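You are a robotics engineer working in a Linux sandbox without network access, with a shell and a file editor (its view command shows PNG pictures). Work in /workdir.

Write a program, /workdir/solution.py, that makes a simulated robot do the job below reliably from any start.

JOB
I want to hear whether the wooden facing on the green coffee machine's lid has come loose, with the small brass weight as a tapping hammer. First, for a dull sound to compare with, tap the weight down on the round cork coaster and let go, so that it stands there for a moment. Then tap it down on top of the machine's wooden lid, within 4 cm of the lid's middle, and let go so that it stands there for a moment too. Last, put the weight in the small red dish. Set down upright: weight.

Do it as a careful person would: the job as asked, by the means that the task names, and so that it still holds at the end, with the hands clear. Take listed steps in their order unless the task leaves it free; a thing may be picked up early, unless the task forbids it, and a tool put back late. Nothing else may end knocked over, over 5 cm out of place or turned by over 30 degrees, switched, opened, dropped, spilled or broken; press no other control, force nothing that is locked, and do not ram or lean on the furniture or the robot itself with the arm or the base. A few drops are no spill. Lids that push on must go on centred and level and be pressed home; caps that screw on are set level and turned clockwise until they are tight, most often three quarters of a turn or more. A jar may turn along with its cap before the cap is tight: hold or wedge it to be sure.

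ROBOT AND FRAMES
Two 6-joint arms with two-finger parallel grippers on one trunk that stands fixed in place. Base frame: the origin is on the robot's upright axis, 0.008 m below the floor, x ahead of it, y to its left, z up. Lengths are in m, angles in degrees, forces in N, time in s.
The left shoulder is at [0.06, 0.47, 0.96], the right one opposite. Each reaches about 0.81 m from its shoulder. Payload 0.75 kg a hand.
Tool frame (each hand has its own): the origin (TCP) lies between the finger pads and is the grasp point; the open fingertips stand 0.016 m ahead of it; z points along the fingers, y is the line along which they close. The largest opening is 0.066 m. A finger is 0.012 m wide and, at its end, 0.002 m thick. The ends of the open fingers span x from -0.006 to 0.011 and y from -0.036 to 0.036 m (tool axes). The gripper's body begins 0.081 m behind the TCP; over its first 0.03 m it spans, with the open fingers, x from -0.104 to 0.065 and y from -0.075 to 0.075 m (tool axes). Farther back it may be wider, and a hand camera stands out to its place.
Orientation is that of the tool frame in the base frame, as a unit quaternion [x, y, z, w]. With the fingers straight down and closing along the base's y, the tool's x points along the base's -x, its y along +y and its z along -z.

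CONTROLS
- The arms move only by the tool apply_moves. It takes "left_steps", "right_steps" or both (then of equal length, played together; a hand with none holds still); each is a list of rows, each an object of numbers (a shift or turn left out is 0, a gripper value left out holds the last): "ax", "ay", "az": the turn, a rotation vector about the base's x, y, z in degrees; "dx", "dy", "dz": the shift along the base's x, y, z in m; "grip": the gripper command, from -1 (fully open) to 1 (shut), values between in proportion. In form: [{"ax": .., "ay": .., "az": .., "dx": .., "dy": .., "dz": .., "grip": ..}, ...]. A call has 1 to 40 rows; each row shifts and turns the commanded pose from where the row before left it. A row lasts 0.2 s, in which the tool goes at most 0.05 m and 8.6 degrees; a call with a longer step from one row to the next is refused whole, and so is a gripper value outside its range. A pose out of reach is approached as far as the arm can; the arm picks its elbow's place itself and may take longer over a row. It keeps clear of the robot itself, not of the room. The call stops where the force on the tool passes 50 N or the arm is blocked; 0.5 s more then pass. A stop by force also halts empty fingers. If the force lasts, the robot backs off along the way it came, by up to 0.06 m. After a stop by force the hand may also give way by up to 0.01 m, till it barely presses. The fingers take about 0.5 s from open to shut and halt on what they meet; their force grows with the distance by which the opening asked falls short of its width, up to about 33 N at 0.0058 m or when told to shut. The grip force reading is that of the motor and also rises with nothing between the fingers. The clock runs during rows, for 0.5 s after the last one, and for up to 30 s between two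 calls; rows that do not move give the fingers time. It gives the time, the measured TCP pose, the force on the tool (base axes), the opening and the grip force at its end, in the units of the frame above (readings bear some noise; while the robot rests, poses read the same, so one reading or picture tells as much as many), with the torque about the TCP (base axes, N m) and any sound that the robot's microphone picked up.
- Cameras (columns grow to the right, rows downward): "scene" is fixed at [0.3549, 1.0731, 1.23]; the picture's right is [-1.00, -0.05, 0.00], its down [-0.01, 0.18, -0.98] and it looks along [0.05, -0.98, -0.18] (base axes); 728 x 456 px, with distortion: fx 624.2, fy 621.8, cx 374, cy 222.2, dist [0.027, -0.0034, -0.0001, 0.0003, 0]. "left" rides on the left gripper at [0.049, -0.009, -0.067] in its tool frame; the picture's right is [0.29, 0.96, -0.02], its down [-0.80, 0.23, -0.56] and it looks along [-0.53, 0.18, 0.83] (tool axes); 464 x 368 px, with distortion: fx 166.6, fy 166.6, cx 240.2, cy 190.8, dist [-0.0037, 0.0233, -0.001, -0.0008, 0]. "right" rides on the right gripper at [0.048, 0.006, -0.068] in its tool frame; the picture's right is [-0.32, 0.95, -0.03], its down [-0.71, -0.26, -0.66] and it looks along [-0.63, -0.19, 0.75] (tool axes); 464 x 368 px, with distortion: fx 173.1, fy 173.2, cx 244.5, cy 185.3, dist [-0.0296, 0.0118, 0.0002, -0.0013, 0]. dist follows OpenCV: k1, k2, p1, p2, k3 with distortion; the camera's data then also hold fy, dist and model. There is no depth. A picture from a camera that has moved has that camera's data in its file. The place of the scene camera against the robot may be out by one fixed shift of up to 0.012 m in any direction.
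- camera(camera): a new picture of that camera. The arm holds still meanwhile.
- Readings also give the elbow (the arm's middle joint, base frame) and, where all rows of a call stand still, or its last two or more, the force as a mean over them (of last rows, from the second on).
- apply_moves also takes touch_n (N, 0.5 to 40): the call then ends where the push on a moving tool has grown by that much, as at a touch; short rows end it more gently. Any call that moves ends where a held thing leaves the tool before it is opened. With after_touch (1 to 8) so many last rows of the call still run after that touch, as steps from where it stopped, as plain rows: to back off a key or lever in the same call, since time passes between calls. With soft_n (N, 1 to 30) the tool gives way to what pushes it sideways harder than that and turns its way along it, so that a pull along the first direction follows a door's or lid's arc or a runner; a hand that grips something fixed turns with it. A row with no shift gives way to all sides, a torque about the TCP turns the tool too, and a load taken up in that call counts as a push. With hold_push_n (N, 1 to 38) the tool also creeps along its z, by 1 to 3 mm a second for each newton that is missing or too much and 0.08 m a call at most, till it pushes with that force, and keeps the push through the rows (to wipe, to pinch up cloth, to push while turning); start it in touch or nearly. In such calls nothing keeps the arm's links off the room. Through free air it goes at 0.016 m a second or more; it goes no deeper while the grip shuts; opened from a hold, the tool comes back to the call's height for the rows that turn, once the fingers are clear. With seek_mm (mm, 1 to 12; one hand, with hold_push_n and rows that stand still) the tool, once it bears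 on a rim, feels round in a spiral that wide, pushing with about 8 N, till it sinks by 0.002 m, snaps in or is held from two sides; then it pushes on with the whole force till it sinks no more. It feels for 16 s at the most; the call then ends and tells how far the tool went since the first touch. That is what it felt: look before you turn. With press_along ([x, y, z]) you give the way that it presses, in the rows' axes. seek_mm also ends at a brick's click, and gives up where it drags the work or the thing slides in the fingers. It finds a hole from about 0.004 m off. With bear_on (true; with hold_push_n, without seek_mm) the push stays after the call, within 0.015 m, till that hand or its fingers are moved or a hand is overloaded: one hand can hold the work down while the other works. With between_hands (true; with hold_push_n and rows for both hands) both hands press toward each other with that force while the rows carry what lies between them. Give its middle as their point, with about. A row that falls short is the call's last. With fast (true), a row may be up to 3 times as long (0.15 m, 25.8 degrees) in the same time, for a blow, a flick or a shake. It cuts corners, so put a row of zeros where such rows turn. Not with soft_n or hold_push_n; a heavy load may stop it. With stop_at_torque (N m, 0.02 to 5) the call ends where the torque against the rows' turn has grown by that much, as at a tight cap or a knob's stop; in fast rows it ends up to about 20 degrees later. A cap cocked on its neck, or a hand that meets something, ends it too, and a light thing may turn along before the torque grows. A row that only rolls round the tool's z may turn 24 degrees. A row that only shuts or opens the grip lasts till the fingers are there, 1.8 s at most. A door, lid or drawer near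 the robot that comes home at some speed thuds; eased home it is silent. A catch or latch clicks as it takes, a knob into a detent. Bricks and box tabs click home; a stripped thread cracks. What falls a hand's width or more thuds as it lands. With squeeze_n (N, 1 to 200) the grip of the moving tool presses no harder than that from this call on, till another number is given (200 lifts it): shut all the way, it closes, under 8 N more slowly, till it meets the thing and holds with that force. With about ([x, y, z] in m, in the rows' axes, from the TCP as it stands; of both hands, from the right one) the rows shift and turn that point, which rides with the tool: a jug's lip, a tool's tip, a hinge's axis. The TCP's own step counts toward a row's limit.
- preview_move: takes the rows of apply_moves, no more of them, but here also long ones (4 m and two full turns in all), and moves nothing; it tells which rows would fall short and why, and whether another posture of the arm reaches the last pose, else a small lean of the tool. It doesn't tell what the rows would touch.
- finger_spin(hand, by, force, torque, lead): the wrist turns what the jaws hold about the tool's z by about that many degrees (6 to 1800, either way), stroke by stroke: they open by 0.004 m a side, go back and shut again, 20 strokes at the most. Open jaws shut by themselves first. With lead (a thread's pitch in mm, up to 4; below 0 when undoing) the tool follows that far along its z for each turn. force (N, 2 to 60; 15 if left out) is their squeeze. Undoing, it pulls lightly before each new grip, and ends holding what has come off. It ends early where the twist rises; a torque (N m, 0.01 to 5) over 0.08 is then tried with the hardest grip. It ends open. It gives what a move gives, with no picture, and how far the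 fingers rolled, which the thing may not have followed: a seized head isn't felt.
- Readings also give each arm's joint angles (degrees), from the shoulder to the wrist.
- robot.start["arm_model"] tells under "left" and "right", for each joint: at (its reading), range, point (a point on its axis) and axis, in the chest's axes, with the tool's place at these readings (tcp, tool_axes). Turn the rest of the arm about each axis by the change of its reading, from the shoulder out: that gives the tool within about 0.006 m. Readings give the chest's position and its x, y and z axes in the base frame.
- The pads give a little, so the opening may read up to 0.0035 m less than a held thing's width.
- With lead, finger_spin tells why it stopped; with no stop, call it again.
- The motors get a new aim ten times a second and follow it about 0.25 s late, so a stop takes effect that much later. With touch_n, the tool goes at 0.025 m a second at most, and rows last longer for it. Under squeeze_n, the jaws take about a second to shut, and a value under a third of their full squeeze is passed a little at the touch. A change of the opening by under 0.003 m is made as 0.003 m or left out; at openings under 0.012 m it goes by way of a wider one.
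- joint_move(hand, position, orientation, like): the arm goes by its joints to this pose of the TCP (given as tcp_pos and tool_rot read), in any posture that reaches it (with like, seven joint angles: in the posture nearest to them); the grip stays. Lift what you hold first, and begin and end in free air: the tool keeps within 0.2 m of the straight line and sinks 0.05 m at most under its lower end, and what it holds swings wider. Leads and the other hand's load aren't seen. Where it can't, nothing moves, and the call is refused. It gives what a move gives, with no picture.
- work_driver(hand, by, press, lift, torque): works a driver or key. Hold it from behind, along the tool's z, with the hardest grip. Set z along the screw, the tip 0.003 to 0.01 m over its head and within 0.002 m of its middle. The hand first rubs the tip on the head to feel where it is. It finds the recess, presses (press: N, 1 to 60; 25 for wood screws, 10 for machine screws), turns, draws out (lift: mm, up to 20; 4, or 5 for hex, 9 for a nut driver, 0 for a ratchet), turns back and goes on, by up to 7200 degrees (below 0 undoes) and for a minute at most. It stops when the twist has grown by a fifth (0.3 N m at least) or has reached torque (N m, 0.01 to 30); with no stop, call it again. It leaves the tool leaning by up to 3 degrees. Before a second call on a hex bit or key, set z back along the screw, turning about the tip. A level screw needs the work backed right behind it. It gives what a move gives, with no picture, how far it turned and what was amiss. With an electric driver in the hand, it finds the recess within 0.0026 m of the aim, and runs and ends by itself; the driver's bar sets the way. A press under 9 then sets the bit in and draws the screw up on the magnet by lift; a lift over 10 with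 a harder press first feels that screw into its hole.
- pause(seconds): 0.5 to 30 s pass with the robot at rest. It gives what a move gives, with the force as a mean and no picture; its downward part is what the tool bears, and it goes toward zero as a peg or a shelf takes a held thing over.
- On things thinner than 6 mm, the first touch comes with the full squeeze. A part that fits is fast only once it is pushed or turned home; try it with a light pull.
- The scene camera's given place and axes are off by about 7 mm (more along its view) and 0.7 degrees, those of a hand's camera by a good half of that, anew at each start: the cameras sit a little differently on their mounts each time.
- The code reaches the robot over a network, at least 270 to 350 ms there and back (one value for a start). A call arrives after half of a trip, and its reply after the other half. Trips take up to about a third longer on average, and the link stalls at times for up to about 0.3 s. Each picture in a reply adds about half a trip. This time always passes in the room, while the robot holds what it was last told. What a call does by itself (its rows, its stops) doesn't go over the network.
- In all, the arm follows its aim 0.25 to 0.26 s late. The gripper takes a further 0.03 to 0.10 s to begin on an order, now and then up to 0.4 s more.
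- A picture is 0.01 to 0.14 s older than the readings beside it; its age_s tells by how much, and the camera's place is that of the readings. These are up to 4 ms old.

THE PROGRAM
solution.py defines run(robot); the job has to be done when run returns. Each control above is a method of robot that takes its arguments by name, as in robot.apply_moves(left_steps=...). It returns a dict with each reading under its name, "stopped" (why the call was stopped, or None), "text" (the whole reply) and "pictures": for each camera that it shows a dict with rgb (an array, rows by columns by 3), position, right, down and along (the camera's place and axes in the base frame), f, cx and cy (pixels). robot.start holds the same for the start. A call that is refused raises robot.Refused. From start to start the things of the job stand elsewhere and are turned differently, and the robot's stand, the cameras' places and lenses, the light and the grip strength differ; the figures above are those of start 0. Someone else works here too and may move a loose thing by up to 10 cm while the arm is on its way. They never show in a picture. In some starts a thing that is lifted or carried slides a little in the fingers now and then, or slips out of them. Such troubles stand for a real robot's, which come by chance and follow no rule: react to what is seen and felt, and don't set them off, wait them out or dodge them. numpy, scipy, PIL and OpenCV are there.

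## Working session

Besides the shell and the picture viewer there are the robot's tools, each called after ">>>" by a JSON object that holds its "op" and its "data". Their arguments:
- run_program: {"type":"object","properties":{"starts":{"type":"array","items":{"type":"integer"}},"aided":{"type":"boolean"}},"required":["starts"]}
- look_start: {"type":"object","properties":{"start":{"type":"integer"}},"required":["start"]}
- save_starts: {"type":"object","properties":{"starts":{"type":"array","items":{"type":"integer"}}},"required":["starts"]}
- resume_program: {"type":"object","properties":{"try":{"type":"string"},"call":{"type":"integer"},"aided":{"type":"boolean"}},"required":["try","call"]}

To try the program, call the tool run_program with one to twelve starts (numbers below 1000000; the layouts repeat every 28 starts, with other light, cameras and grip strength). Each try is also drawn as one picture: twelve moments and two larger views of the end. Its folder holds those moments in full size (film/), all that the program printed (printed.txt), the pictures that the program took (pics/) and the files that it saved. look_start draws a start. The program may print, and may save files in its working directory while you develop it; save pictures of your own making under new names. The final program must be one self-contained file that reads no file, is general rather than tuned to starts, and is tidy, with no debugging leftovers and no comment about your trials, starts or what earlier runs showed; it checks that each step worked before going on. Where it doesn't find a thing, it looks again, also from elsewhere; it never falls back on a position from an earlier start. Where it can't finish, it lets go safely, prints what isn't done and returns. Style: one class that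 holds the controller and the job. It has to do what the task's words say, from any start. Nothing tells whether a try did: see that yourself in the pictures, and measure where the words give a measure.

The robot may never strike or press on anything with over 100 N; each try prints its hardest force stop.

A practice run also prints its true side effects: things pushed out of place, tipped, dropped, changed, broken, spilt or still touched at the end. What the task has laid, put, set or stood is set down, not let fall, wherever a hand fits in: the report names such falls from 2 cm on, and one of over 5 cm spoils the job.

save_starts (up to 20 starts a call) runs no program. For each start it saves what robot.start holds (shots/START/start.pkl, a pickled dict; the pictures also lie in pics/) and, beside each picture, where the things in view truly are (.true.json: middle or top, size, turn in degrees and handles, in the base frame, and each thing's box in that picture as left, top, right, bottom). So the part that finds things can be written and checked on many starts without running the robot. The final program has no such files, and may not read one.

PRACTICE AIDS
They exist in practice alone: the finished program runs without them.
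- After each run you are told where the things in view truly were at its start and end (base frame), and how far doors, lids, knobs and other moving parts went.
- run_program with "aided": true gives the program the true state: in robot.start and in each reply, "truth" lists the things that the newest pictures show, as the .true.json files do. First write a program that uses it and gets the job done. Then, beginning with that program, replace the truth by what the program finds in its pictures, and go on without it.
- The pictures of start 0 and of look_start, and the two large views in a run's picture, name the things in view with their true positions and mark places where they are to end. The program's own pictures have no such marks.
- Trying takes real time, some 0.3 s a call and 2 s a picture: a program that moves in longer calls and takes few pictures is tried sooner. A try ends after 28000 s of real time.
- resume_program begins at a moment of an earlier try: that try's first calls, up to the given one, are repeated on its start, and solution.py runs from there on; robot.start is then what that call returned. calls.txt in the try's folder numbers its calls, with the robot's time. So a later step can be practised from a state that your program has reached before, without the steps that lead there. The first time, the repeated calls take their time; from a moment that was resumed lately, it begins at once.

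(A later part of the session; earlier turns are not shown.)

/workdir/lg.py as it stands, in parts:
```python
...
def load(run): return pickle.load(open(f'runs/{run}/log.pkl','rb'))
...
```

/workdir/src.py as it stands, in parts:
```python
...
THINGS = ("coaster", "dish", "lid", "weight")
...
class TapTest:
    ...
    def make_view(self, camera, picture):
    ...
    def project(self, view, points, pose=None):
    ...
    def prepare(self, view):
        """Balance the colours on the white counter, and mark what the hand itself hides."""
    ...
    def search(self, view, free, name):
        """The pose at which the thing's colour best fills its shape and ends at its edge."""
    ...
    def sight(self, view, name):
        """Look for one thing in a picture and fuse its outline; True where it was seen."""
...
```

>>> {"op": "run_program", "data": {"starts": [92,93,94,95,96,97,98,99,100,101,102,103], "aided": false}}

```text
start 92: the program ran to its end; ended at 295 s after 174 calls; force stops 0; side effects: none; picture: runs/020_start92/film.png
truly, at the start (base frame, m): hundred gram weight middle [0.349, 0.028, 0.804], turned 89.0 degrees; cork coaster middle [0.257, 0.049, 0.791], turned -61.0 degrees; coffee machine middle [0.573, -0.053, 0.902], turned -96.0 degrees; garlic dish middle [0.395, 0.16, 0.804], turned 44.0 degrees; capsule lid middle [0.509, -0.046, 1.019], turned to -0.0 degrees (shut 0.0, open 85.0); kettle lid middle [0.534, -0.225, 0.996], turned to -0.0 degrees (shut 0.0, open 82.0); pantry door latch bolt middle [0.262, -0.806, 0.981], slid to -0.0 (shut 0.0, open 0.012); pantry door handle middle [0.33, -0.838, 0.982], turned to -0.0 degrees (shut 0.0, open 38.0); coffee machine power button middle [0.616, -0.028,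 1.018], slid to -0.0 (shut 0.0, open 0.003); sealed box of medium roast capsules middle [0.679, 0.166, 0.994], turned -89.0 degrees; coffee machine espresso button middle [0.613, -0.057, 1.018], slid to -0.0 (shut 0.0, open 0.003); coffee machine lungo button middle [0.61, -0.085, 1.018], slid to -0.0 (shut 0.0, open 0.003)
truly, at the end (base frame, m): hundred gram weight middle [0.396, 0.162, 0.81], turned 75.0 degrees; cork coaster middle [0.257, 0.048, 0.791], turned -61.0 degrees; coffee machine middle [0.573, -0.053, 0.902], turned -96.0 degrees; garlic dish middle [0.395, 0.162, 0.804], turned 43.0 degrees; kettle lid middle [0.534, -0.225, 0.996], turned to -0.0 degrees (shut 0.0, open 82.0); pantry door latch bolt middle [0.262, -0.806, 0.981], slid to -0.0 (shut 0.0, open 0.012); pantry door handle middle [0.33, -0.838, 0.982], turned to -0.0 degrees (shut 0.0, open 38.0)
truly, parts that move: capsule lid turns from 0 (shut) to 85 (open) degrees: -0 at the start, -0 to -0 on the way, -0 at the end; kettle lid turns from 0 (shut) to 82 (open) degrees: -0 at the start, -0 to -0 on the way, -0 at the end; pantry door latch bolt slides from 0 (shut) to 12 (open) mm: -0 at the start, -0 to -0 on the way, -0 at the end; pantry door handle turns from 0 (shut) to 38 (open) degrees: -0 at the start, -0 to -0 on the way, -0 at the end; coffee machine power button slides from 0 (shut) to 3 (open) mm: -0 at the start, -0 to -0 on the way, -0 at the end; coffee machine espresso button slides from 0 (shut) to 3 (open) mm: -0 at the start, -0 to -0 on the way, -0 at the end; coffee machine lungo button slides from 0 (shut) to 3 (open) mm: -0 at the start, -0 to -0 on the way, -0 at the end; tap spout turns from 0 (shut) to 60 (open) degrees: 0 at the start, 0 to 0 on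 the way, 0 at the end
Set down and let go: coaster.
Set down and let go: lid.
Set down and let go: dish.

start 93: the program ran to its end; ended at 309 s after 175 calls; force stops 0; side effects: none; picture: runs/020_start93/film.png
truly, at the start (base frame, m): hundred gram weight middle [0.366, 0.013, 0.837], turned 2.0 degrees; cork coaster middle [0.386, -0.179, 0.824], turned -85.0 degrees; coffee machine middle [0.621, -0.067, 0.939], turned -101.0 degrees; garlic dish middle [0.519, 0.161, 0.838], turned 155.0 degrees; kettle lid middle [0.566, -0.243, 1.036], turned to -0.0 degrees (shut 0.0, open 82.0); pantry door latch bolt middle [0.238, -0.822, 1.021], slid to -0.0 (shut 0.0, open 0.013); pantry door handle middle [0.305, -0.861, 1.022], turned to -0.0 degrees (shut 0.0, open 38.0); glass kettle middle [0.547, -0.218, 0.939], turned 129.0 degrees
truly, at the end (base frame, m): hundred gram weight middle [0.519, 0.16, 0.844], turned 15.0 degrees; cork coaster middle [0.386, -0.18, 0.824], turned -85.0 degrees; coffee machine middle [0.621, -0.067, 0.939], turned -101.0 degrees; garlic dish middle [0.519, 0.161, 0.838], turned 155.0 degrees; kettle lid middle [0.566, -0.243, 1.036], turned to -0.0 degrees (shut 0.0, open 82.0); pantry door latch bolt middle [0.238, -0.822, 1.021], slid to -0.0 (shut 0.0, open 0.013); pantry door handle middle [0.305, -0.861, 1.022], turned to -0.0 degrees (shut 0.0, open 38.0); glass kettle middle [0.547, -0.218, 0.939], turned 129.0 degrees
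truly, parts that move: kettle lid turns from 0 (shut) to 82 (open) degrees: -0 at the start, -0 to -0 on the way, -0 at the end; pantry door latch bolt slides from 0 (shut) to 13 (open) mm: -0 at the start, -0 to -0 on the way, -0 at the end; pantry door handle turns from 0 (shut) to 38 (open) degrees: -0 at the start, -0 to -0 on the way, -0 at the end; capsule lid turns from 0 (shut) to 85 (open) degrees: -0 at the start, -0 to -0 on the way, -0 at the end; kettle switch turns from 0 (shut) to 14 (open) degrees: 0 at the start, 0 to 0 on the way, 0 at the end; coffee machine lungo button slides from 0 (shut) to 3 (open) mm: -0 at the start, -0 to -0 on the way, -0 at the end; coffee machine espresso button slides from 0 (shut) to 3 (open) mm: -0 at the start, -0 to -0 on the way, -0 at the end; coffee machine power button slides from 0 (shut) to 3 (open) mm: -0 at the start, -0 to -0 on the way, -0 at the end
Set down and let go: coaster.
Set down and let go: lid.
Set down and let go: dish.

start 94: the program ran to its end; ended at 329 s after 194 calls; force stops 0; side effects: none; picture: runs/020_start94/film.png
truly, at the start (base frame, m): hundred gram weight middle [0.326, 0.122, 0.816], turned 22.0 degrees; cork coaster middle [0.337, -0.059, 0.803], turned 102.0 degrees; coffee machine middle [0.627, -0.075, 0.917], turned -99.0 degrees; garlic dish middle [0.557, 0.1, 0.817], turned -28.0 degrees; kettle lid middle [0.577, -0.249, 1.013], turned to -0.0 degrees (shut 0.0, open 82.0); pantry door latch bolt middle [0.267, -0.828, 0.998], slid to -0.0 (shut 0.0, open 0.012); capsule lid middle [0.562, -0.064, 1.037], turned to -0.0 degrees (shut 0.0, open 85.0); pantry door handle middle [0.334, -0.865, 0.998], turned to -0.0 degrees (shut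 0.0, open 38.0)
truly, at the end (base frame, m): hundred gram weight middle [0.561, 0.095, 0.823], turned 23.0 degrees; cork coaster middle [0.333, -0.061, 0.803], turned 102.0 degrees; coffee machine middle [0.627, -0.075, 0.917], turned -99.0 degrees; garlic dish middle [0.563, 0.094, 0.817], turned -28.0 degrees; kettle lid middle [0.577, -0.249, 1.013], turned to -0.0 degrees (shut 0.0, open 82.0); pantry door latch bolt middle [0.267, -0.828, 0.998], slid to -0.0 (shut 0.0, open 0.012); pantry door handle middle [0.334, -0.865, 0.998], turned to -0.0 degrees (shut 0.0, open 38.0)
truly, parts that move: kettle lid turns from 0 (shut) to 82 (open) degrees: -0 at the start, -0 to -0 on the way, -0 at the end; pantry door latch bolt slides from 0 (shut) to 12 (open) mm: -0 at the start, -0 to -0 on the way, -0 at the end; capsule lid turns from 0 (shut) to 85 (open) degrees: -0 at the start, -0 to -0 on the way, -0 at the end; pantry door handle turns from 0 (shut) to 38 (open) degrees: -0 at the start, -0 to -0 on the way, -0 at the end; kettle switch turns from 0 (shut) to 14 (open) degrees: 0 at the start, 0 to 0 on the way, 0 at the end; coffee machine lungo button slides from 0 (shut) to 3 (open) mm: -0 at the start, -0 to -0 on the way, -0 at the end; coffee machine espresso button slides from 0 (shut) to 3 (open) mm: -0 at the start, -0 to -0 on the way, -0 at the end; coffee machine power button slides from 0 (shut) to 3 (open) mm: -0 at the start, -0 to -0 on the way, -0 at the end
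Set down and let go: coaster.
The weight slipped out of the fingers.
Set down and let go: lid.
Set down and let go: dish.

start 95: the program ran to its end; ended at 301 s after 170 calls; force stops 0; side effects: none; picture: runs/020_start95/film.png
truly, at the start (base frame, m): hundred gram weight middle [0.295, 0.094, 0.811], turned -41.0 degrees; cork coaster middle [0.28, -0.026, 0.798], turned 129.0 degrees; coffee machine middle [0.582, -0.06, 0.911], turned -96.0 degrees; garlic dish middle [0.522, 0.146, 0.812], turned 97.0 degrees; capsule lid middle [0.517, -0.053, 1.029], turned to -0.0 degrees (shut 0.0, open 85.0); kettle lid middle [0.541, -0.234, 1.005], turned to -0.0 degrees (shut 0.0, open 82.0); pantry door latch bolt middle [0.264, -0.821, 0.99], slid to -0.0 (shut 0.0, open 0.012); pantry door handle middle [0.332, -0.854, 0.991], turned to -0.0 degrees (shut 0.0, open 38.0); sealed box of medium roast capsules middle [0.689, 0.161, 1.004], turned -89.0 degrees; coffee machine espresso button middle [0.621, -0.065, 1.028], slid to -0.0 (shut 0.0, open 0.003); glass kettle middle [0.52, -0.212, 0.911], turned 133.0 degrees
truly, at the end (base frame, m): hundred gram weight middle [0.524, 0.144, 0.818], turned -36.0 degrees; cork coaster middle [0.282, -0.029, 0.798], turned 129.0 degrees; coffee machine middle [0.582, -0.06, 0.911], turned -96.0 degrees; garlic dish middle [0.524, 0.145, 0.812], turned 97.0 degrees; kettle lid middle [0.541, -0.234, 1.005], turned to -0.0 degrees (shut 0.0, open 82.0); pantry door latch bolt middle [0.264, -0.821, 0.99], slid to -0.0 (shut 0.0, open 0.012); pantry door handle middle [0.332, -0.854, 0.991], turned to -0.0 degrees (shut 0.0, open 38.0)
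truly, parts that move: capsule lid turns from 0 (shut) to 85 (open) degrees: -0 at the start, -0 to -0 on the way, -0 at the end; kettle lid turns from 0 (shut) to 82 (open) degrees: -0 at the start, -0 to -0 on the way, -0 at the end; pantry door latch bolt slides from 0 (shut) to 12 (open) mm: -0 at the start, -0 to -0 on the way, -0 at the end; pantry door handle turns from 0 (shut) to 38 (open) degrees: -0 at the start, -0 to -0 on the way, -0 at the end; coffee machine espresso button slides from 0 (shut) to 3 (open) mm: -0 at the start, -0 to -0 on the way, -0 at the end; tap spout turns from 0 (shut) to 60 (open) degrees: 0 at the start, 0 to 0 on the way, 0 at the end; coffee machine lungo button slides from 0 (shut) to 3 (open) mm: -0 at the start, -0 to -0 on the way, -0 at the end; kettle switch turns from 0 (shut) to 14 (open) degrees: 0 at the start, 0 to 0 on the way, 0 at the end
Set down and let go: coaster.
Set down and let go: lid.
Set down and let go: dish.

start 96: the program ran to its end; ended at 279 s after 161 calls; force stops 0; side effects: none; picture: runs/020_start96/film.png
truly, at the start (base frame, m): hundred gram weight middle [0.331, 0.149, 0.845], turned 95.0 degrees; cork coaster middle [0.358, -0.069, 0.832], turned -35.0 degrees; coffee machine middle [0.65, 0.006, 0.949], turned -101.0 degrees; garlic dish middle [0.599, 0.176, 0.846], turned 40.0 degrees; pantry door latch bolt middle [0.253, -0.752, 1.032], slid to -0.0 (shut 0.0, open 0.013); pantry door handle middle [0.32, -0.792, 1.032], turned to -0.0 degrees (shut 0.0, open 38.0); dishwasher power button middle [0.274, 0.308, 0.773], slid to -0.0 (shut 0.0, open 0.003); kettle lid middle [0.592, -0.171, 1.047], turned to -0.0 degrees (shut 0.0, open 82.0);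 dishwasher programme dial middle [0.264, 0.26, 0.771], turned to 0.0 degrees (shut 0.0, open 120.0)
truly, at the end (base frame, m): hundred gram weight middle [0.601, 0.175, 0.852], turned 122.0 degrees; cork coaster middle [0.357, -0.069, 0.832], turned -35.0 degrees; coffee machine middle [0.65, 0.006, 0.949], turned -101.0 degrees; garlic dish middle [0.599, 0.176, 0.846], turned 40.0 degrees; pantry door latch bolt middle [0.253, -0.752, 1.032], slid to -0.0 (shut 0.0, open 0.013); pantry door handle middle [0.32, -0.792, 1.032], turned to -0.0 degrees (shut 0.0, open 38.0); kettle lid middle [0.592, -0.171, 1.047], turned to -0.0 degrees (shut 0.0, open 82.0); dishwasher power button middle [0.274, 0.308, 0.773], slid to -0.0 (shut 0.0, open 0.003)
truly, parts that move: pantry door latch bolt slides from 0 (shut) to 13 (open) mm: -0 at the start, -0 to -0 on the way, -0 at the end; pantry door handle turns from 0 (shut) to 38 (open) degrees: -0 at the start, -0 to -0 on the way, -0 at the end; dishwasher power button slides from 0 (shut) to 3 (open) mm: -0 at the start, -0 to -0 on the way, -0 at the end; kettle lid turns from 0 (shut) to 82 (open) degrees: -0 at the start, -0 to -0 on the way, -0 at the end; dishwasher programme dial turns from 0 (shut) to 120 (open) degrees: 0 at the start, 0 to 0 on the way, 0 at the end; capsule lid turns from 0 (shut) to 85 (open) degrees: -0 at the start, -0 to -0 on the way, -0 at the end; kettle switch turns from 0 (shut) to 14 (open) degrees: 0 at the start, 0 to 0 on the way, 0 at the end; coffee machine espresso button slides from 0 (shut) to 3 (open) mm: -0 at the start, -0 to -0 on the way, -0 at the end
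Set down and let go: coaster.
Set down and let go: lid.
Set down and let go: dish.

start 97: the program ran to its end; ended at 330 s after 196 calls; force stops 0; side effects: none; picture: runs/020_start97/film.png
truly, at the start (base frame, m): hundred gram weight middle [0.424, -0.007, 0.805], turned 61.0 degrees; cork coaster middle [0.375, -0.216, 0.792], turned -51.0 degrees; coffee machine middle [0.623, -0.125, 0.903], turned -102.0 degrees; garlic dish middle [0.351, 0.118, 0.805], turned -154.0 degrees; capsule lid middle [0.56, -0.112, 1.02], turned to -0.0 degrees (shut 0.0, open 85.0); kettle lid middle [0.567, -0.293, 0.997], turned to -0.0 degrees (shut 0.0, open 82.0); coffee machine lungo button middle [0.656, -0.161, 1.02], slid to -0.0 (shut 0.0, open 0.003); coffee machine espresso button middle [0.662, -0.133, 1.02], slid to -0.0 (shut 0.0, open 0.003); kettle switch middle [0.507, -0.214, 0.824], turned to 0.0 degrees (shut 0.0, open 14.0); coffee machine power button middle [0.668, -0.104, 1.02], slid to -0.0 (shut 0.0, open 0.003); glass kettle middle [0.549, -0.268, 0.903], turned 128.0 degrees
truly, at the end (base frame, m): hundred gram weight middle [0.352, 0.116, 0.811], turned 35.0 degrees; cork coaster middle [0.376, -0.214, 0.792], turned -51.0 degrees; coffee machine middle [0.623, -0.125, 0.903], turned -102.0 degrees; garlic dish middle [0.35, 0.114, 0.805], turned -154.0 degrees; kettle lid middle [0.567, -0.293, 0.997], turned to -0.0 degrees (shut 0.0, open 82.0); pantry door latch bolt middle [0.24, -0.845, 0.982], slid to -0.0 (shut 0.0, open 0.012)
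truly, parts that move: capsule lid turns from 0 (shut) to 85 (open) degrees: -0 at the start, -0 to -0 on the way, -0 at the end; kettle lid turns from 0 (shut) to 82 (open) degrees: -0 at the start, -0 to -0 on the way, -0 at the end; coffee machine lungo button slides from 0 (shut) to 3 (open) mm: -0 at the start, -0 to -0 on the way, -0 at the end; coffee machine espresso button slides from 0 (shut) to 3 (open) mm: -0 at the start, -0 to -0 on the way, -0 at the end; kettle switch turns from 0 (shut) to 14 (open) degrees: 0 at the start, 0 to 0 on the way, 0 at the end; coffee machine power button slides from 0 (shut) to 3 (open) mm: -0 at the start, -0 to -0 on the way, -0 at the end; dishwasher power button slides from 0 (shut) to 3 (open) mm: -0 at the start, -0 to -0 on the way, -0 at the end; dishwasher programme dial turns from 0 (shut) to 120 (open) degrees: 0 at the start, 0 to 0 on the way, 0 at the end
Set down and let go: coaster.
The weight slipped out of the fingers.
Set down and let go: lid.
Set down and let go: dish.

start 98: the program ran to its end; ended at 269 s after 167 calls; force stops 0; side effects: none; picture: runs/020_start98/film.png
truly, at the start (base frame, m): hundred gram weight middle [0.289, 0.077, 0.816], turned 55.0 degrees; cork coaster middle [0.309, -0.091, 0.803], turned 173.0 degrees; coffee machine middle [0.617, 0.037, 0.915], turned -93.0 degrees; garlic dish middle [0.55, 0.184, 0.816], turned 114.0 degrees; pantry door latch bolt middle [0.338, -0.742, 0.995], slid to -0.0 (shut 0.0, open 0.012); capsule lid middle [0.551, 0.041, 1.034], turned to -0.0 degrees (shut 0.0, open 85.0); pantry door handle middle [0.408, -0.771, 0.996], turned to -0.0 degrees (shut 0.0, open 38.0); coffee machine power button middle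 [0.659, 0.064, 1.034], slid to -0.0 (shut 0.0, open 0.003); coffee machine espresso button middle [0.657, 0.034, 1.034], slid to -0.0 (shut 0.0, open 0.003)
truly, at the end (base frame, m): hundred gram weight middle [0.549, 0.184, 0.822], turned 85.0 degrees; cork coaster middle [0.309, -0.091, 0.803], turned 173.0 degrees; coffee machine middle [0.617, 0.037, 0.915], turned -93.0 degrees; garlic dish middle [0.548, 0.184, 0.816], turned 114.0 degrees; pantry door latch bolt middle [0.338, -0.742, 0.995], slid to -0.0 (shut 0.0, open 0.012); pantry door handle middle [0.408, -0.771, 0.996], turned to -0.0 degrees (shut 0.0, open 38.0)
truly, parts that move: pantry door latch bolt slides from 0 (shut) to 12 (open) mm: -0 at the start, -0 to -0 on the way, -0 at the end; capsule lid turns from 0 (shut) to 85 (open) degrees: -0 at the start, -0 to -0 on the way, -0 at the end; pantry door handle turns from 0 (shut) to 38 (open) degrees: -0 at the start, -0 to -0 on the way, -0 at the end; coffee machine power button slides from 0 (shut) to 3 (open) mm: -0 at the start, -0 to -0 on the way, -0 at the end; coffee machine espresso button slides from 0 (shut) to 3 (open) mm: -0 at the start, -0 to -0 on the way, -0 at the end; kettle lid turns from 0 (shut) to 82 (open) degrees: -0 at the start, -0 to -0 on the way, -0 at the end; kettle switch turns from 0 (shut) to 14 (open) degrees: 0 at the start, 0 to 0 on the way, 0 at the end; coffee machine lungo button slides from 0 (shut) to 3 (open) mm: -0 at the start, -0 to -0 on the way, -0 at the end
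Set down and let go: coaster.
Set down and let go: lid.
Set down and let go: dish.

start 99: the program ran to its end; ended at 287 s after 169 calls; force stops 0; side effects: none; picture: runs/020_start99/film.png
truly, at the start (base frame, m): hundred gram weight middle [0.338, 0.119, 0.843], turned 167.0 degrees; cork coaster middle [0.394, -0.056, 0.83], turned 44.0 degrees; coffee machine middle [0.66, -0.103, 0.946], turned -91.0 degrees; garlic dish middle [0.574, 0.064, 0.844], turned 107.0 degrees; kettle lid middle [0.635, -0.286, 1.043], turned to -0.0 degrees (shut 0.0, open 82.0); tap spout middle [0.658, 0.652, 1.09], turned to 0.0 degrees (shut 0.0, open 60.0)
truly, at the end (base frame, m): hundred gram weight middle [0.575, 0.066, 0.85], turned -179.0 degrees; cork coaster middle [0.394, -0.056, 0.83], turned 44.0 degrees; coffee machine middle [0.66, -0.103, 0.946], turned -91.0 degrees; garlic dish middle [0.574, 0.065, 0.844], turned 107.0 degrees; kettle lid middle [0.635, -0.286, 1.043], turned to -0.0 degrees (shut 0.0, open 82.0)
truly, parts that move: kettle lid turns from 0 (shut) to 82 (open) degrees: -0 at the start, -0 to -0 on the way, -0 at the end; tap spout turns from 0 (shut) to 60 (open) degrees: 0 at the start, 0 to 0 on the way, 0 at the end; capsule lid turns from 0 (shut) to 85 (open) degrees: -0 at the start, -0 to -0 on the way, -0 at the end; kettle switch turns from 0 (shut) to 14 (open) degrees: 0 at the start, 0 to 0 on the way, 0 at the end; dishwasher start button slides from 0 (shut) to 3 (open) mm: -0 at the start, -0 to -0 on the way, -0 at the end; coffee machine lungo button slides from 0 (shut) to 3 (open) mm: -0 at the start, -0 to -0 on the way, -0 at the end; coffee machine espresso button slides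 from 0 (shut) to 3 (open) mm: -0 at the start, -0 to -0 on the way, -0 at the end; coffee machine power button slides from 0 (shut) to 3 (open) mm: -0 at the start, -0 to -0 on the way, -0 at the end
Set down and let go: coaster.
Set down and let go: lid.
Set down and let go: dish.

start 100: the program ran to its end; ended at 920 s after 420 calls; force stops 0; side effects: weight tipped; weight on the floor; weight was dropped, not set down; picture: runs/020_start100/film.png
truly, at the start (base frame, m): hundred gram weight middle [0.337, 0.016, 0.817], turned 98.0 degrees; cork coaster middle [0.36, -0.106, 0.804], turned -1.0 degrees; coffee machine middle [0.62, 0.034, 0.917], turned -84.0 degrees; garlic dish middle [0.407, 0.184, 0.818], turned 87.0 degrees; pantry door handle middle [0.301, -0.806, 0.998], turned to -0.0 degrees (shut 0.0, open 38.0); kettle lid middle [0.577, -0.209, 1.012], turned to -0.0 degrees (shut 0.0, open 82.0)
truly, at the end (base frame, m): cork coaster middle [0.361, -0.106, 0.804], turned -1.0 degrees; coffee machine middle [0.62, 0.034, 0.917], turned -84.0 degrees; garlic dish middle [0.407, 0.184, 0.818], turned 87.0 degrees; pantry door handle middle [0.301, -0.806, 0.998], turned to -0.0 degrees (shut 0.0, open 38.0); kettle lid middle [0.577, -0.209, 1.012], turned to -0.0 degrees (shut 0.0, open 82.0)
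truly, parts that move: pantry door handle turns from 0 (shut) to 38 (open) degrees: -0 at the start, -0 to -0 on the way, -0 at the end; kettle lid turns from 0 (shut) to 82 (open) degrees: -0 at the start, -0 to -0 on the way, -0 at the end; capsule lid turns from 0 (shut) to 85 (open) degrees: -0 at the start, -0 to -0 on the way, -0 at the end; kettle switch turns from 0 (shut) to 14 (open) degrees: 0 at the start, 0 to 0 on the way, 0 at the end; coffee machine lungo button slides from 0 (shut) to 3 (open) mm: -0 at the start, -0 to -0 on the way, -0 at the end; dishwasher start button slides from 0 (shut) to 3 (open) mm: -0 at the start, -0 to -0 on the way, -0 at the end; dishwasher programme dial turns from 0 (shut) to 120 (open) degrees: 0 at the start, 0 to 0 on the way, 0 at the end; dishwasher power button slides from 0 (shut) to 3 (open) mm: -0 at the start, -0 to -0 on the way, -0 at the end
Set down and let go: coaster.
Set down and let go: lid.
The weight slipped out of the fingers.
Not done: dish (the weight did not get to the dish).

start 101: the program ran to its end; ended at 297 s after 169 calls; force stops 0; side effects: none; picture: runs/020_start101/film.png
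truly, at the start (base frame, m): hundred gram weight middle [0.29, 0.103, 0.819], turned 43.0 degrees; cork coaster middle [0.28, -0.128, 0.806], turned 127.0 degrees; coffee machine middle [0.59, -0.078, 0.92], turned -98.0 degrees; garlic dish middle [0.556, 0.077, 0.82], turned -171.0 degrees; capsule lid middle [0.525, -0.069, 1.039], turned to -0.0 degrees (shut 0.0, open 85.0); kettle lid middle [0.544, -0.252, 1.015], turned to -0.0 degrees (shut 0.0, open 82.0); coffee machine lungo button middle [0.626, -0.113, 1.038], slid to -0.0 (shut 0.0, open 0.003); coffee machine espresso button middle [0.63, -0.084, 1.038], slid to -0.0 (shut 0.0, open 0.003); coffee machine power button middle [0.634, -0.055, 1.038], slid to -0.0 (shut 0.0, open 0.003); kettle switch middle [0.478, -0.177, 0.839], turned to 0.0 degrees (shut 0.0, open 14.0); glass kettle middle [0.524, -0.229, 0.92], turned 131.0 degrees
truly, at the end (base frame, m): hundred gram weight middle [0.558, 0.077, 0.826], turned 47.0 degrees; cork coaster middle [0.28, -0.128, 0.806], turned 127.0 degrees; coffee machine middle [0.59, -0.078, 0.92], turned -98.0 degrees; garlic dish middle [0.56, 0.077, 0.82], turned -172.0 degrees; kettle lid middle [0.544, -0.252, 1.015], turned to -0.0 degrees (shut 0.0, open 82.0); pantry door latch bolt middle [0.246, -0.834, 1.0], slid to -0.0 (shut 0.0, open 0.012); pantry door handle middle [0.314, -0.869, 1.001], turned to -0.0 degrees (shut 0.0, open 38.0); glass kettle middle [0.524, -0.229, 0.92], turned 131.0 degrees
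truly, parts that move: capsule lid turns from 0 (shut) to 85 (open) degrees: -0 at the start, -0 to -0 on the way, -0 at the end; kettle lid turns from 0 (shut) to 82 (open) degrees: -0 at the start, -0 to -0 on the way, -0 at the end; coffee machine lungo button slides from 0 (shut) to 3 (open) mm: -0 at the start, -0 to -0 on the way, -0 at the end; coffee machine espresso button slides from 0 (shut) to 3 (open) mm: -0 at the start, -0 to -0 on the way, -0 at the end; coffee machine power button slides from 0 (shut) to 3 (open) mm: -0 at the start, -0 to -0 on the way, -0 at the end; kettle switch turns from 0 (shut) to 14 (open) degrees: 0 at the start, 0 to 0 on the way, 0 at the end; tap spout turns from 0 (shut) to 60 (open) degrees: 0 at the start, 0 to 0 on the way, 0 at the end; pantry light switch turns from -5 (shut) to 5 (open) degrees: -5 at the start, -5 to -5 on the way, -5 at the end
Set down and let go: coaster.
Set down and let go: lid.
Set down and let go: dish.

start 102: the program ran to its end; ended at 271 s after 169 calls; force stops 0; side effects: none; picture: runs/020_start102/film.png
truly, at the start (base frame, m): hundred gram weight middle [0.408, 0.202, 0.828], turned 112.0 degrees; cork coaster middle [0.347, -0.016, 0.815], turned 153.0 degrees; coffee machine middle [0.571, 0.012, 0.93], turned -94.0 degrees; garlic dish middle [0.542, 0.21, 0.829], turned 115.0 degrees; capsule lid middle [0.504, 0.016, 1.05], turned to -0.0 degrees (shut 0.0, open 85.0); pantry door latch bolt middle [0.305, -0.804, 1.011], slid to -0.0 (shut 0.0, open 0.012); pantry door handle middle [0.374, -0.84, 1.011], turned to -0.0 degrees (shut 0.0, open 38.0); kettle lid middle [0.603, -0.215, 1.026], turned to -0.0 degrees (shut 0.0, open 82.0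); coffee machine power button middle [0.614, 0.038, 1.049], slid to -0.0 (shut 0.0, open 0.003); coffee machine espresso button middle [0.612, 0.009, 1.049], slid to -0.0 (shut 0.0, open 0.003); coffee machine lungo button middle [0.61, -0.021, 1.049], slid to -0.0 (shut 0.0, open 0.003)
truly, at the end (base frame, m): hundred gram weight middle [0.543, 0.209, 0.835], turned 126.0 degrees; cork coaster middle [0.348, -0.016, 0.815], turned 153.0 degrees; coffee machine middle [0.571, 0.012, 0.93], turned -94.0 degrees; garlic dish middle [0.541, 0.21, 0.829], turned 115.0 degrees; pantry door latch bolt middle [0.305, -0.804, 1.011], slid to -0.0 (shut 0.0, open 0.012); pantry door handle middle [0.374, -0.84, 1.011], turned to -0.0 degrees (shut 0.0, open 38.0); kettle lid middle [0.603, -0.215, 1.026], turned to -0.0 degrees (shut 0.0, open 82.0)
truly, parts that move: capsule lid turns from 0 (shut) to 85 (open) degrees: -0 at the start, -0 to -0 on the way, -0 at the end; pantry door latch bolt slides from 0 (shut) to 12 (open) mm: -0 at the start, -0 to -0 on the way, -0 at the end; pantry door handle turns from 0 (shut) to 38 (open) degrees: -0 at the start, -0 to -0 on the way, -0 at the end; kettle lid turns from 0 (shut) to 82 (open) degrees: -0 at the start, -0 to -0 on the way, -0 at the end; coffee machine power button slides from 0 (shut) to 3 (open) mm: -0 at the start, -0 to -0 on the way, -0 at the end; coffee machine espresso button slides from 0 (shut) to 3 (open) mm: -0 at the start, -0 to -0 on the way, -0 at the end; coffee machine lungo button slides from 0 (shut) to 3 (open) mm: -0 at the start, -0 to -0 on the way, -0 at the end; kettle switch turns from 0 (shut) to 14 (open) degrees: 0 at the start, 0 to 0 on the way, 0 at the end
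Set down and let go: coaster.
Set down and let go: lid.
Set down and let go: dish.

start 103: the program ran to its end; ended at 296 s after 173 calls; force stops 0; side effects: none; picture: runs/020_start103/film.png
truly, at the start (base frame, m): hundred gram weight middle [0.335, 0.026, 0.842], turned 27.0 degrees; cork coaster middle [0.341, -0.232, 0.828], turned 60.0 degrees; coffee machine middle [0.646, -0.038, 0.945], turned -95.0 degrees; garlic dish middle [0.469, 0.095, 0.842], turned 131.0 degrees; kettle lid middle [0.642, -0.289, 1.042], turned to -0.0 degrees (shut 0.0, open 82.0)
truly, at the end (base frame, m): hundred gram weight middle [0.468, 0.098, 0.848], turned 15.0 degrees; cork coaster middle [0.342, -0.231, 0.828], turned 60.0 degrees; coffee machine middle [0.646, -0.038, 0.945], turned -95.0 degrees; garlic dish middle [0.468, 0.097, 0.842], turned 131.0 degrees; kettle lid middle [0.642, -0.289, 1.042], turned to -0.0 degrees (shut 0.0, open 82.0)
truly, parts that move: kettle lid turns from 0 (shut) to 82 (open) degrees: -0 at the start, -0 to -0 on the way, -0 at the end; capsule lid turns from 0 (shut) to 85 (open) degrees: -0 at the start, -0 to -0 on the way, -0 at the end; kettle switch turns from 0 (shut) to 14 (open) degrees: 0 at the start, 0 to 0 on the way, 0 at the end; coffee machine lungo button slides from 0 (shut) to 3 (open) mm: -0 at the start, -0 to -0 on the way, -0 at the end; coffee machine espresso button slides from 0 (shut) to 3 (open) mm: -0 at the start, -0 to -0 on the way, -0 at the end; dishwasher start button slides from 0 (shut) to 3 (open) mm: -0 at the start, -0 to -0 on the way, -0 at the end; coffee machine power button slides from 0 (shut) to 3 (open) mm: -0 at the start, -0 to -0 on the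 way, -0 at the end; dishwasher power button slides from 0 (shut) to 3 (open) mm: -0 at the start, -0 to -0 on the way, -0 at the end
Set down and let go: coaster.
Set down and let go: lid.
Set down and let go: dish.
```

```bash
cd /workdir && grep -n "joint_move\|pause" runs/020_start100/calls.txt | tr '\n' ';' ; cat > strip.py <<'EOF'
import sys, glob, cv2, numpy as np
d="runs/"+sys.argv[1]; lo,hi,step=map(int,sys.argv[2:5])
calls=[l.split() for l in open(d+"/calls.txt") if l[0].isdigit()]
pics=[f for f in sorted(glob.glob(d+"/pics/*.png")) if "/000_" not in f]
cams=[k+1 for k,c in enumerate(calls) if c[-1]=="camera"]
ims=[]
for f,k in zip(pics,cams):
    if lo<=k<=hi:
        im=cv2.resize(cv2.imread(f),(371,294),interpolation=cv2.INTER_AREA); cv2.putText(im,f"#{k} {f.split('_')[-1][:-4]} {calls[k-1][1]}",(2,286),0,.6,(0,255,255),2); ims.append(im)
ims=ims[::step]; ims+=[ims[0]*0]*(-len(ims)%4)
cv2.imwrite("tmp/b.png",np.vstack([np.hstack(ims[i:i+4]) for i in range(0,len(ims),4)])); print(len(ims))
EOF
python3 strip.py 020_start100 98 165 1
```

```text
1:1 1.1 s joint_move;3:3 6.0 s pause;10:10 17.0 s pause;14:14 25.1 s joint_move;16:16 30.0 s pause;23:23 40.7 s pause;56:56 98.8 s pause;90:90 154.4 s pause;109:109 185.4 s joint_move;116:116 198.4 s pause;134:134 228.3 s pause;152:152 258.1 s pause;178:178 300.4 s pause;225:225 400.2 s joint_move;258:258 481.9 s joint_move;370:370 774.4 s joint_move;407:407 875.8 s joint_move;24
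```

View /workdir/runs/020_start100/film.png

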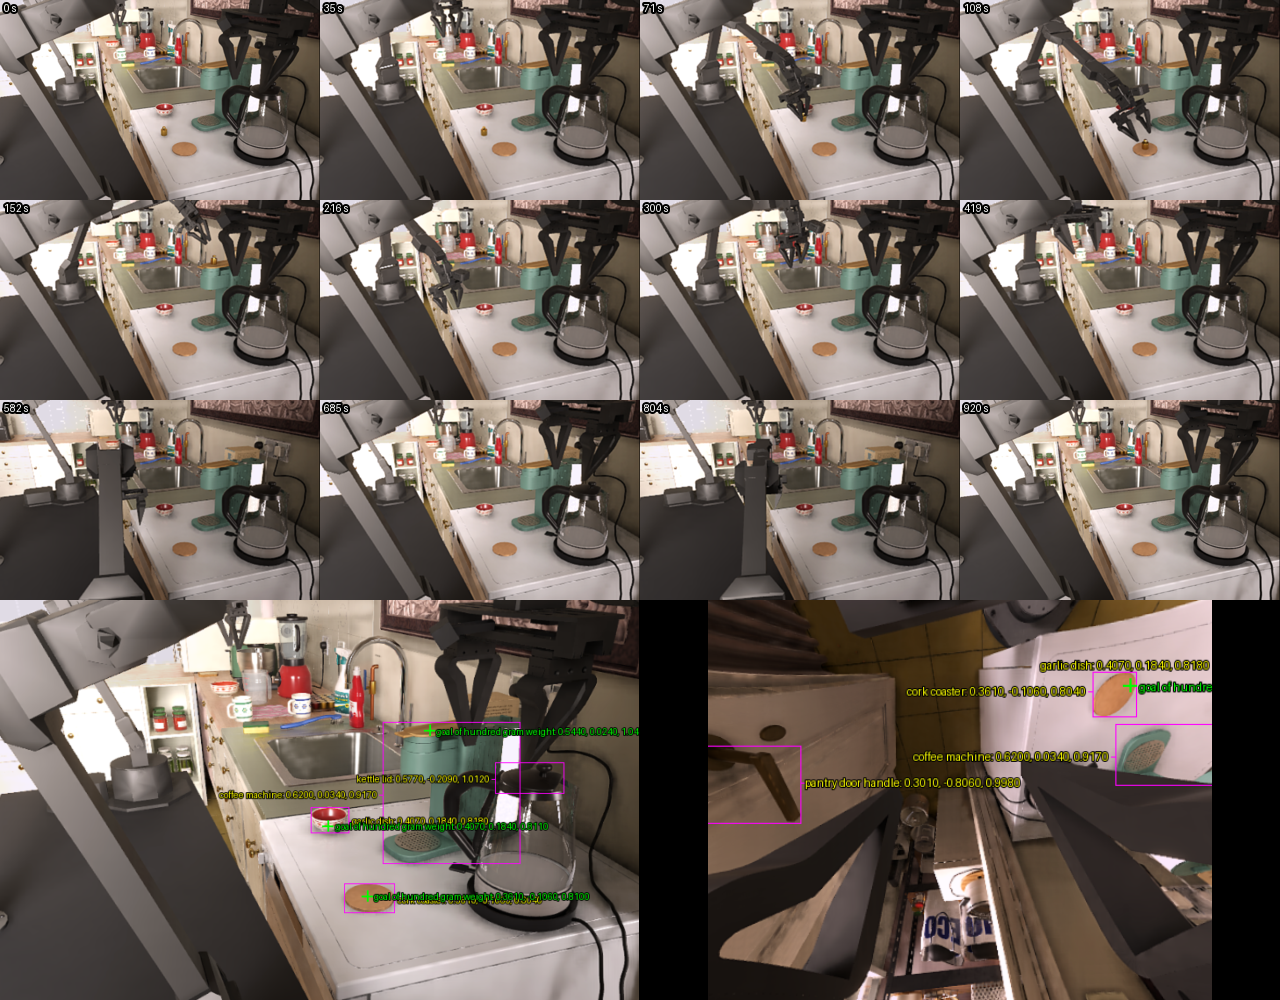

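View /workdir/tmp/b.png

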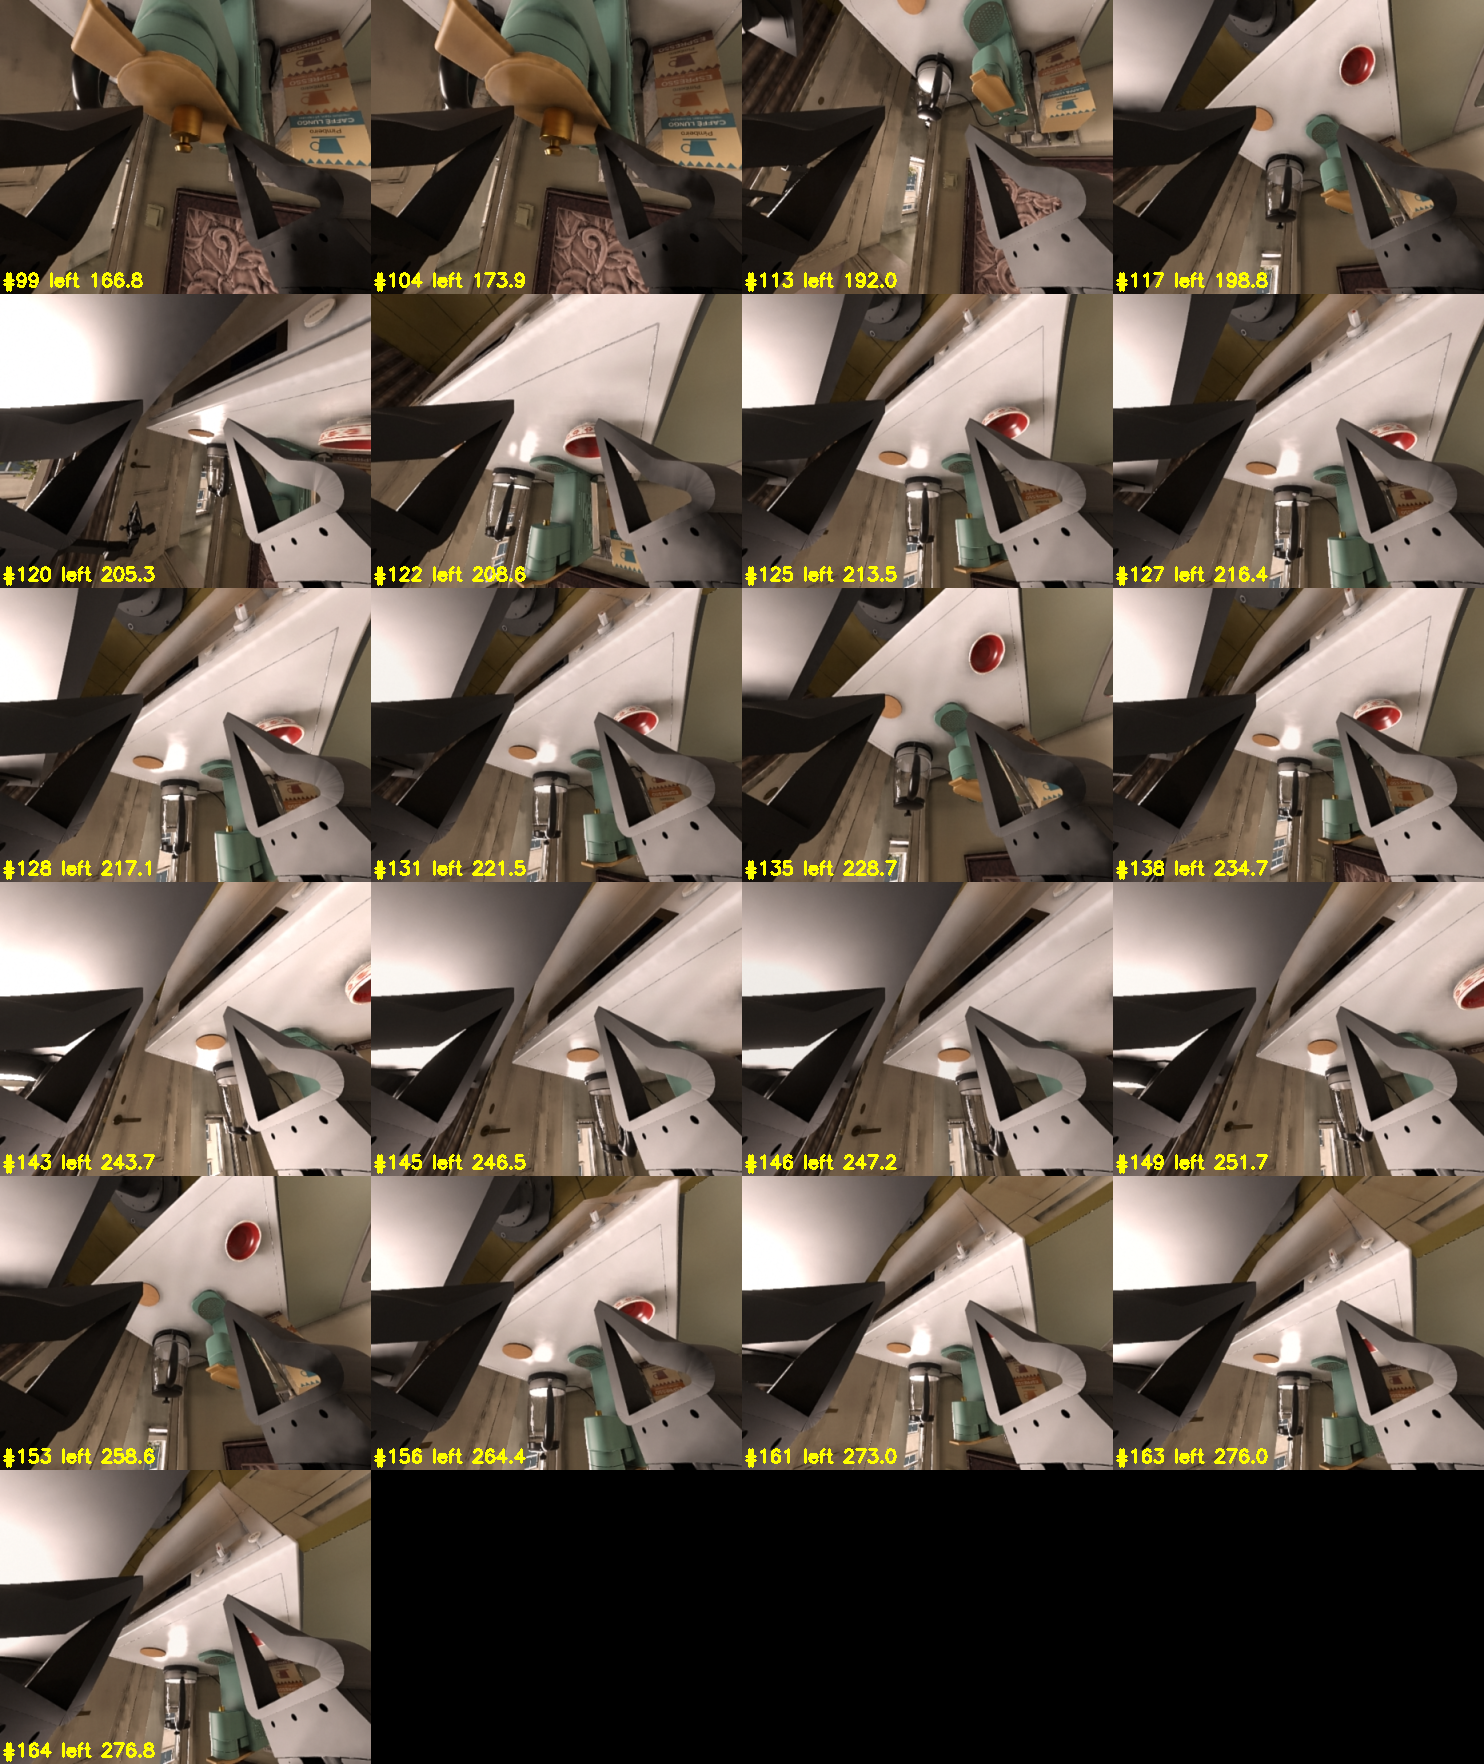

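```bash
cd /workdir && awk 'NR>=100 {printf "%s:%s%s ", $1, substr($4,1,1), ""}' runs/020_start100/calls.txt | fold -w 220; echo; sed -n '100,110p;218,226p;252,259p' runs/020_start100/calls.txt
```

```text
100:a 101:a 102:a 103:a 104:c 105:a 106:a 107:a 108:a 109:j 110:a 111:a 112:a 113:c 114:a 115:a 116:p 117:c 118:a 119:a 120:c 121:a 122:c 123:a 124:a 125:c 126:a 127:c 128:c 129:a 130:a 131:c 132:a 133:a 134:p 135:c 136:
a 137:a 138:c 139:a 140:a 141:a 142:a 143:c 144:a 145:c 146:c 147:a 148:a 149:c 150:a 151:a 152:p 153:c 154:a 155:a 156:c 157:a 158:a 159:a 160:a 161:c 162:a 163:c 164:c 165:a 166:a 167:c 168:a 169:c 170:a 171:c 172:c 17
3:a 174:a 175:c 176:a 177:a 178:p 179:c 180:a 181:a 182:c 183:a 184:c 185:c 186:a 187:a 188:c 189:a 190:a 191:a 192:a 193:c 194:a 195:c 196:a 197:a 198:a 199:c 200:a 201:a 202:a 203:a 204:c 205:a 206:a 207:a 208:a 209:c 
210:a 211:c 212:a 213:a 214:a 215:c 216:a 217:a 218:a 219:a 220:c 221:a 222:c 223:a 224:a 225:j 226:a 227:a 228:a 229:a 230:a 231:a 232:c 233:a 234:c 235:a 236:c 237:a 238:a 239:c 240:c 241:a 242:a 243:c 244:a 245:a 246:
a 247:a 248:c 249:a 250:a 251:a 252:a 253:c 254:a 255:c 256:a 257:a 258:j 259:a 260:a 261:a 262:a 263:a 264:a 265:c 266:a 267:c 268:a 269:a 270:a 271:a 272:a 273:a 274:c 275:a 276:a 277:a 278:a 279:c 280:a 281:a 282:a 28
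3:a 284:c 285:a 286:a 287:a 288:a 289:c 290:a 291:a 292:a 293:a 294:c 295:a 296:c 297:a 298:a 299:a 300:a 301:a 302:a 303:c 304:a 305:c 306:a 307:c 308:a 309:a 310:a 311:a 312:a 313:a 314:c 315:a 316:c 317:a 318:a 319:a 
320:c 321:a 322:c 323:a 324:a 325:a 326:c 327:a 328:c 329:a 330:a 331:a 332:a 333:a 334:a 335:c 336:a 337:a 338:a 339:a 340:a 341:a 342:c 343:a 344:c 345:a 346:a 347:a 348:c 349:a 350:c 351:a 352:c 353:a 354:a 355:a 356:
c 357:a 358:c 359:a 360:a 361:a 362:c 363:a 364:c 365:a 366:c 367:a 368:a 369:a 370:j 371:a 372:a 373:a 374:c 375:a 376:a 377:a 378:a 379:c 380:a 381:a 382:a 383:a 384:c 385:a 386:a 387:a 388:c 389:a 390:a 391:a 392:a 39
3:a 394:a 395:c 396:a 397:a 398:a 399:a 400:a 401:a 402:c 403:a 404:c 405:a 406:a 407:j 408:a 409:a 410:a 411:a 412:a 413:a 414:c 415:a 416:c 417:a 418:a 419:a 420:a 
100 168.7 s apply_moves
101 170.2 s apply_moves
102 171.7 s apply_moves
103 173.4 s apply_moves
104 173.9 s camera
105 176.5 s apply_moves
106 179.1 s apply_moves
107 182.8 s apply_moves
108 184.3 s apply_moves
109 185.4 s joint_move
110 187.4 s apply_moves
218 389.8 s apply_moves
219 392.3 s apply_moves
220 392.7 s camera
221 395.2 s apply_moves
222 395.6 s camera
223 397.6 s apply_moves
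224 399.1 s apply_moves
225 400.2 s joint_move
226 402.3 s apply_moves
252 473.9 s apply_moves
253 474.3 s camera
254 476.8 s apply_moves
255 477.2 s camera
256 479.3 s apply_moves
257 480.8 s apply_moves
258 481.9 s joint_move
259 484.0 s apply_moves
```

```bash
cd /workdir && ls runs/020_start100/pics | sed -n '1,12p'; cat $(ls runs/020_start100/pics/*left.json | sed -n 3p) | head -c 700; echo; cat > t17.py <<'EOF'
import sys, glob, json, cv2, numpy as np, pickle
from src import *
np.set_printoptions(precision=3, suppress=True)
st = pickle.load(open("shots/0/start.pkl", "rb"))
def pictures(d):
    calls = [l.split() for l in open(d + "/calls.txt") if l[0].isdigit()]
    pics = [f for f in sorted(glob.glob(d + "/pics/*.png")) if "/000_" not in f]
    cams = [k + 1 for k, c in enumerate(calls) if c[-1] == "camera"]
    return dict(zip(cams, pics))
def view_of(J, f):
    p = json.load(open(f[:-4] + ".json")); p["rgb"] = cv2.imread(f)[..., ::-1]
    v = J.make_view("scene", p); J.prepare(v); return v
if __name__ == "__main__":
    P = pictures("runs/020_start100"); ims = []
    for k in (117, 135, 153, 179):
        J = TapTest(SimpleNamespace(start=st))
        for n in THINGS + ("counter",): J.state[J.at[n][2]] = 0.801
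        v = view_of(J, P[k]); f = J.search(v, v.free, "weight"); print(k, f.score, f.pose[:2], f.support, J.sight(v, "weight"))
        im = cv2.imread(P[k]); cv2.circle(im, tuple(int(x) for x in J.project(v, f.pose[:3] + [0, 0, .015])), 10, (255, 0, 255), 1); ims.append(im)
    cv2.imwrite("tmp/b.png", np.vstack([np.hstack(ims[:2]), np.hstack(ims[2:])]))
EOF
python3 t17.py
```

```text
000_left.json
000_left.png
000_right.json
000_right.png
000_scene.json
000_scene.png
005_right.json
005_right.png
007_right.json
007_right.png
014_right.json
014_right.png
{"position": [0.2347, 0.1952, 1.2288], "right": [0.6522, 0.7561, 0.0558], "down": [0.5403, -0.5152, 0.6653], "along": [0.5317, -0.4037, -0.7445], "f": 147.4, "cx": 245.2, "cy": 183.1, "fy": 147.6, "dist": [-0.0491, 0.0131, 0.0003, 0.0002, 0], "model": "radial", "age_s": 0.024}
117 0.5016355713208516 [0.26 0.17] counter True
135 0.4155023561583625 [0.26  0.165] counter True
153 0.4697345230314467 [0.26 0.17] counter True
179 0.34136899622778094 [0.265 0.17 ] counter False
```

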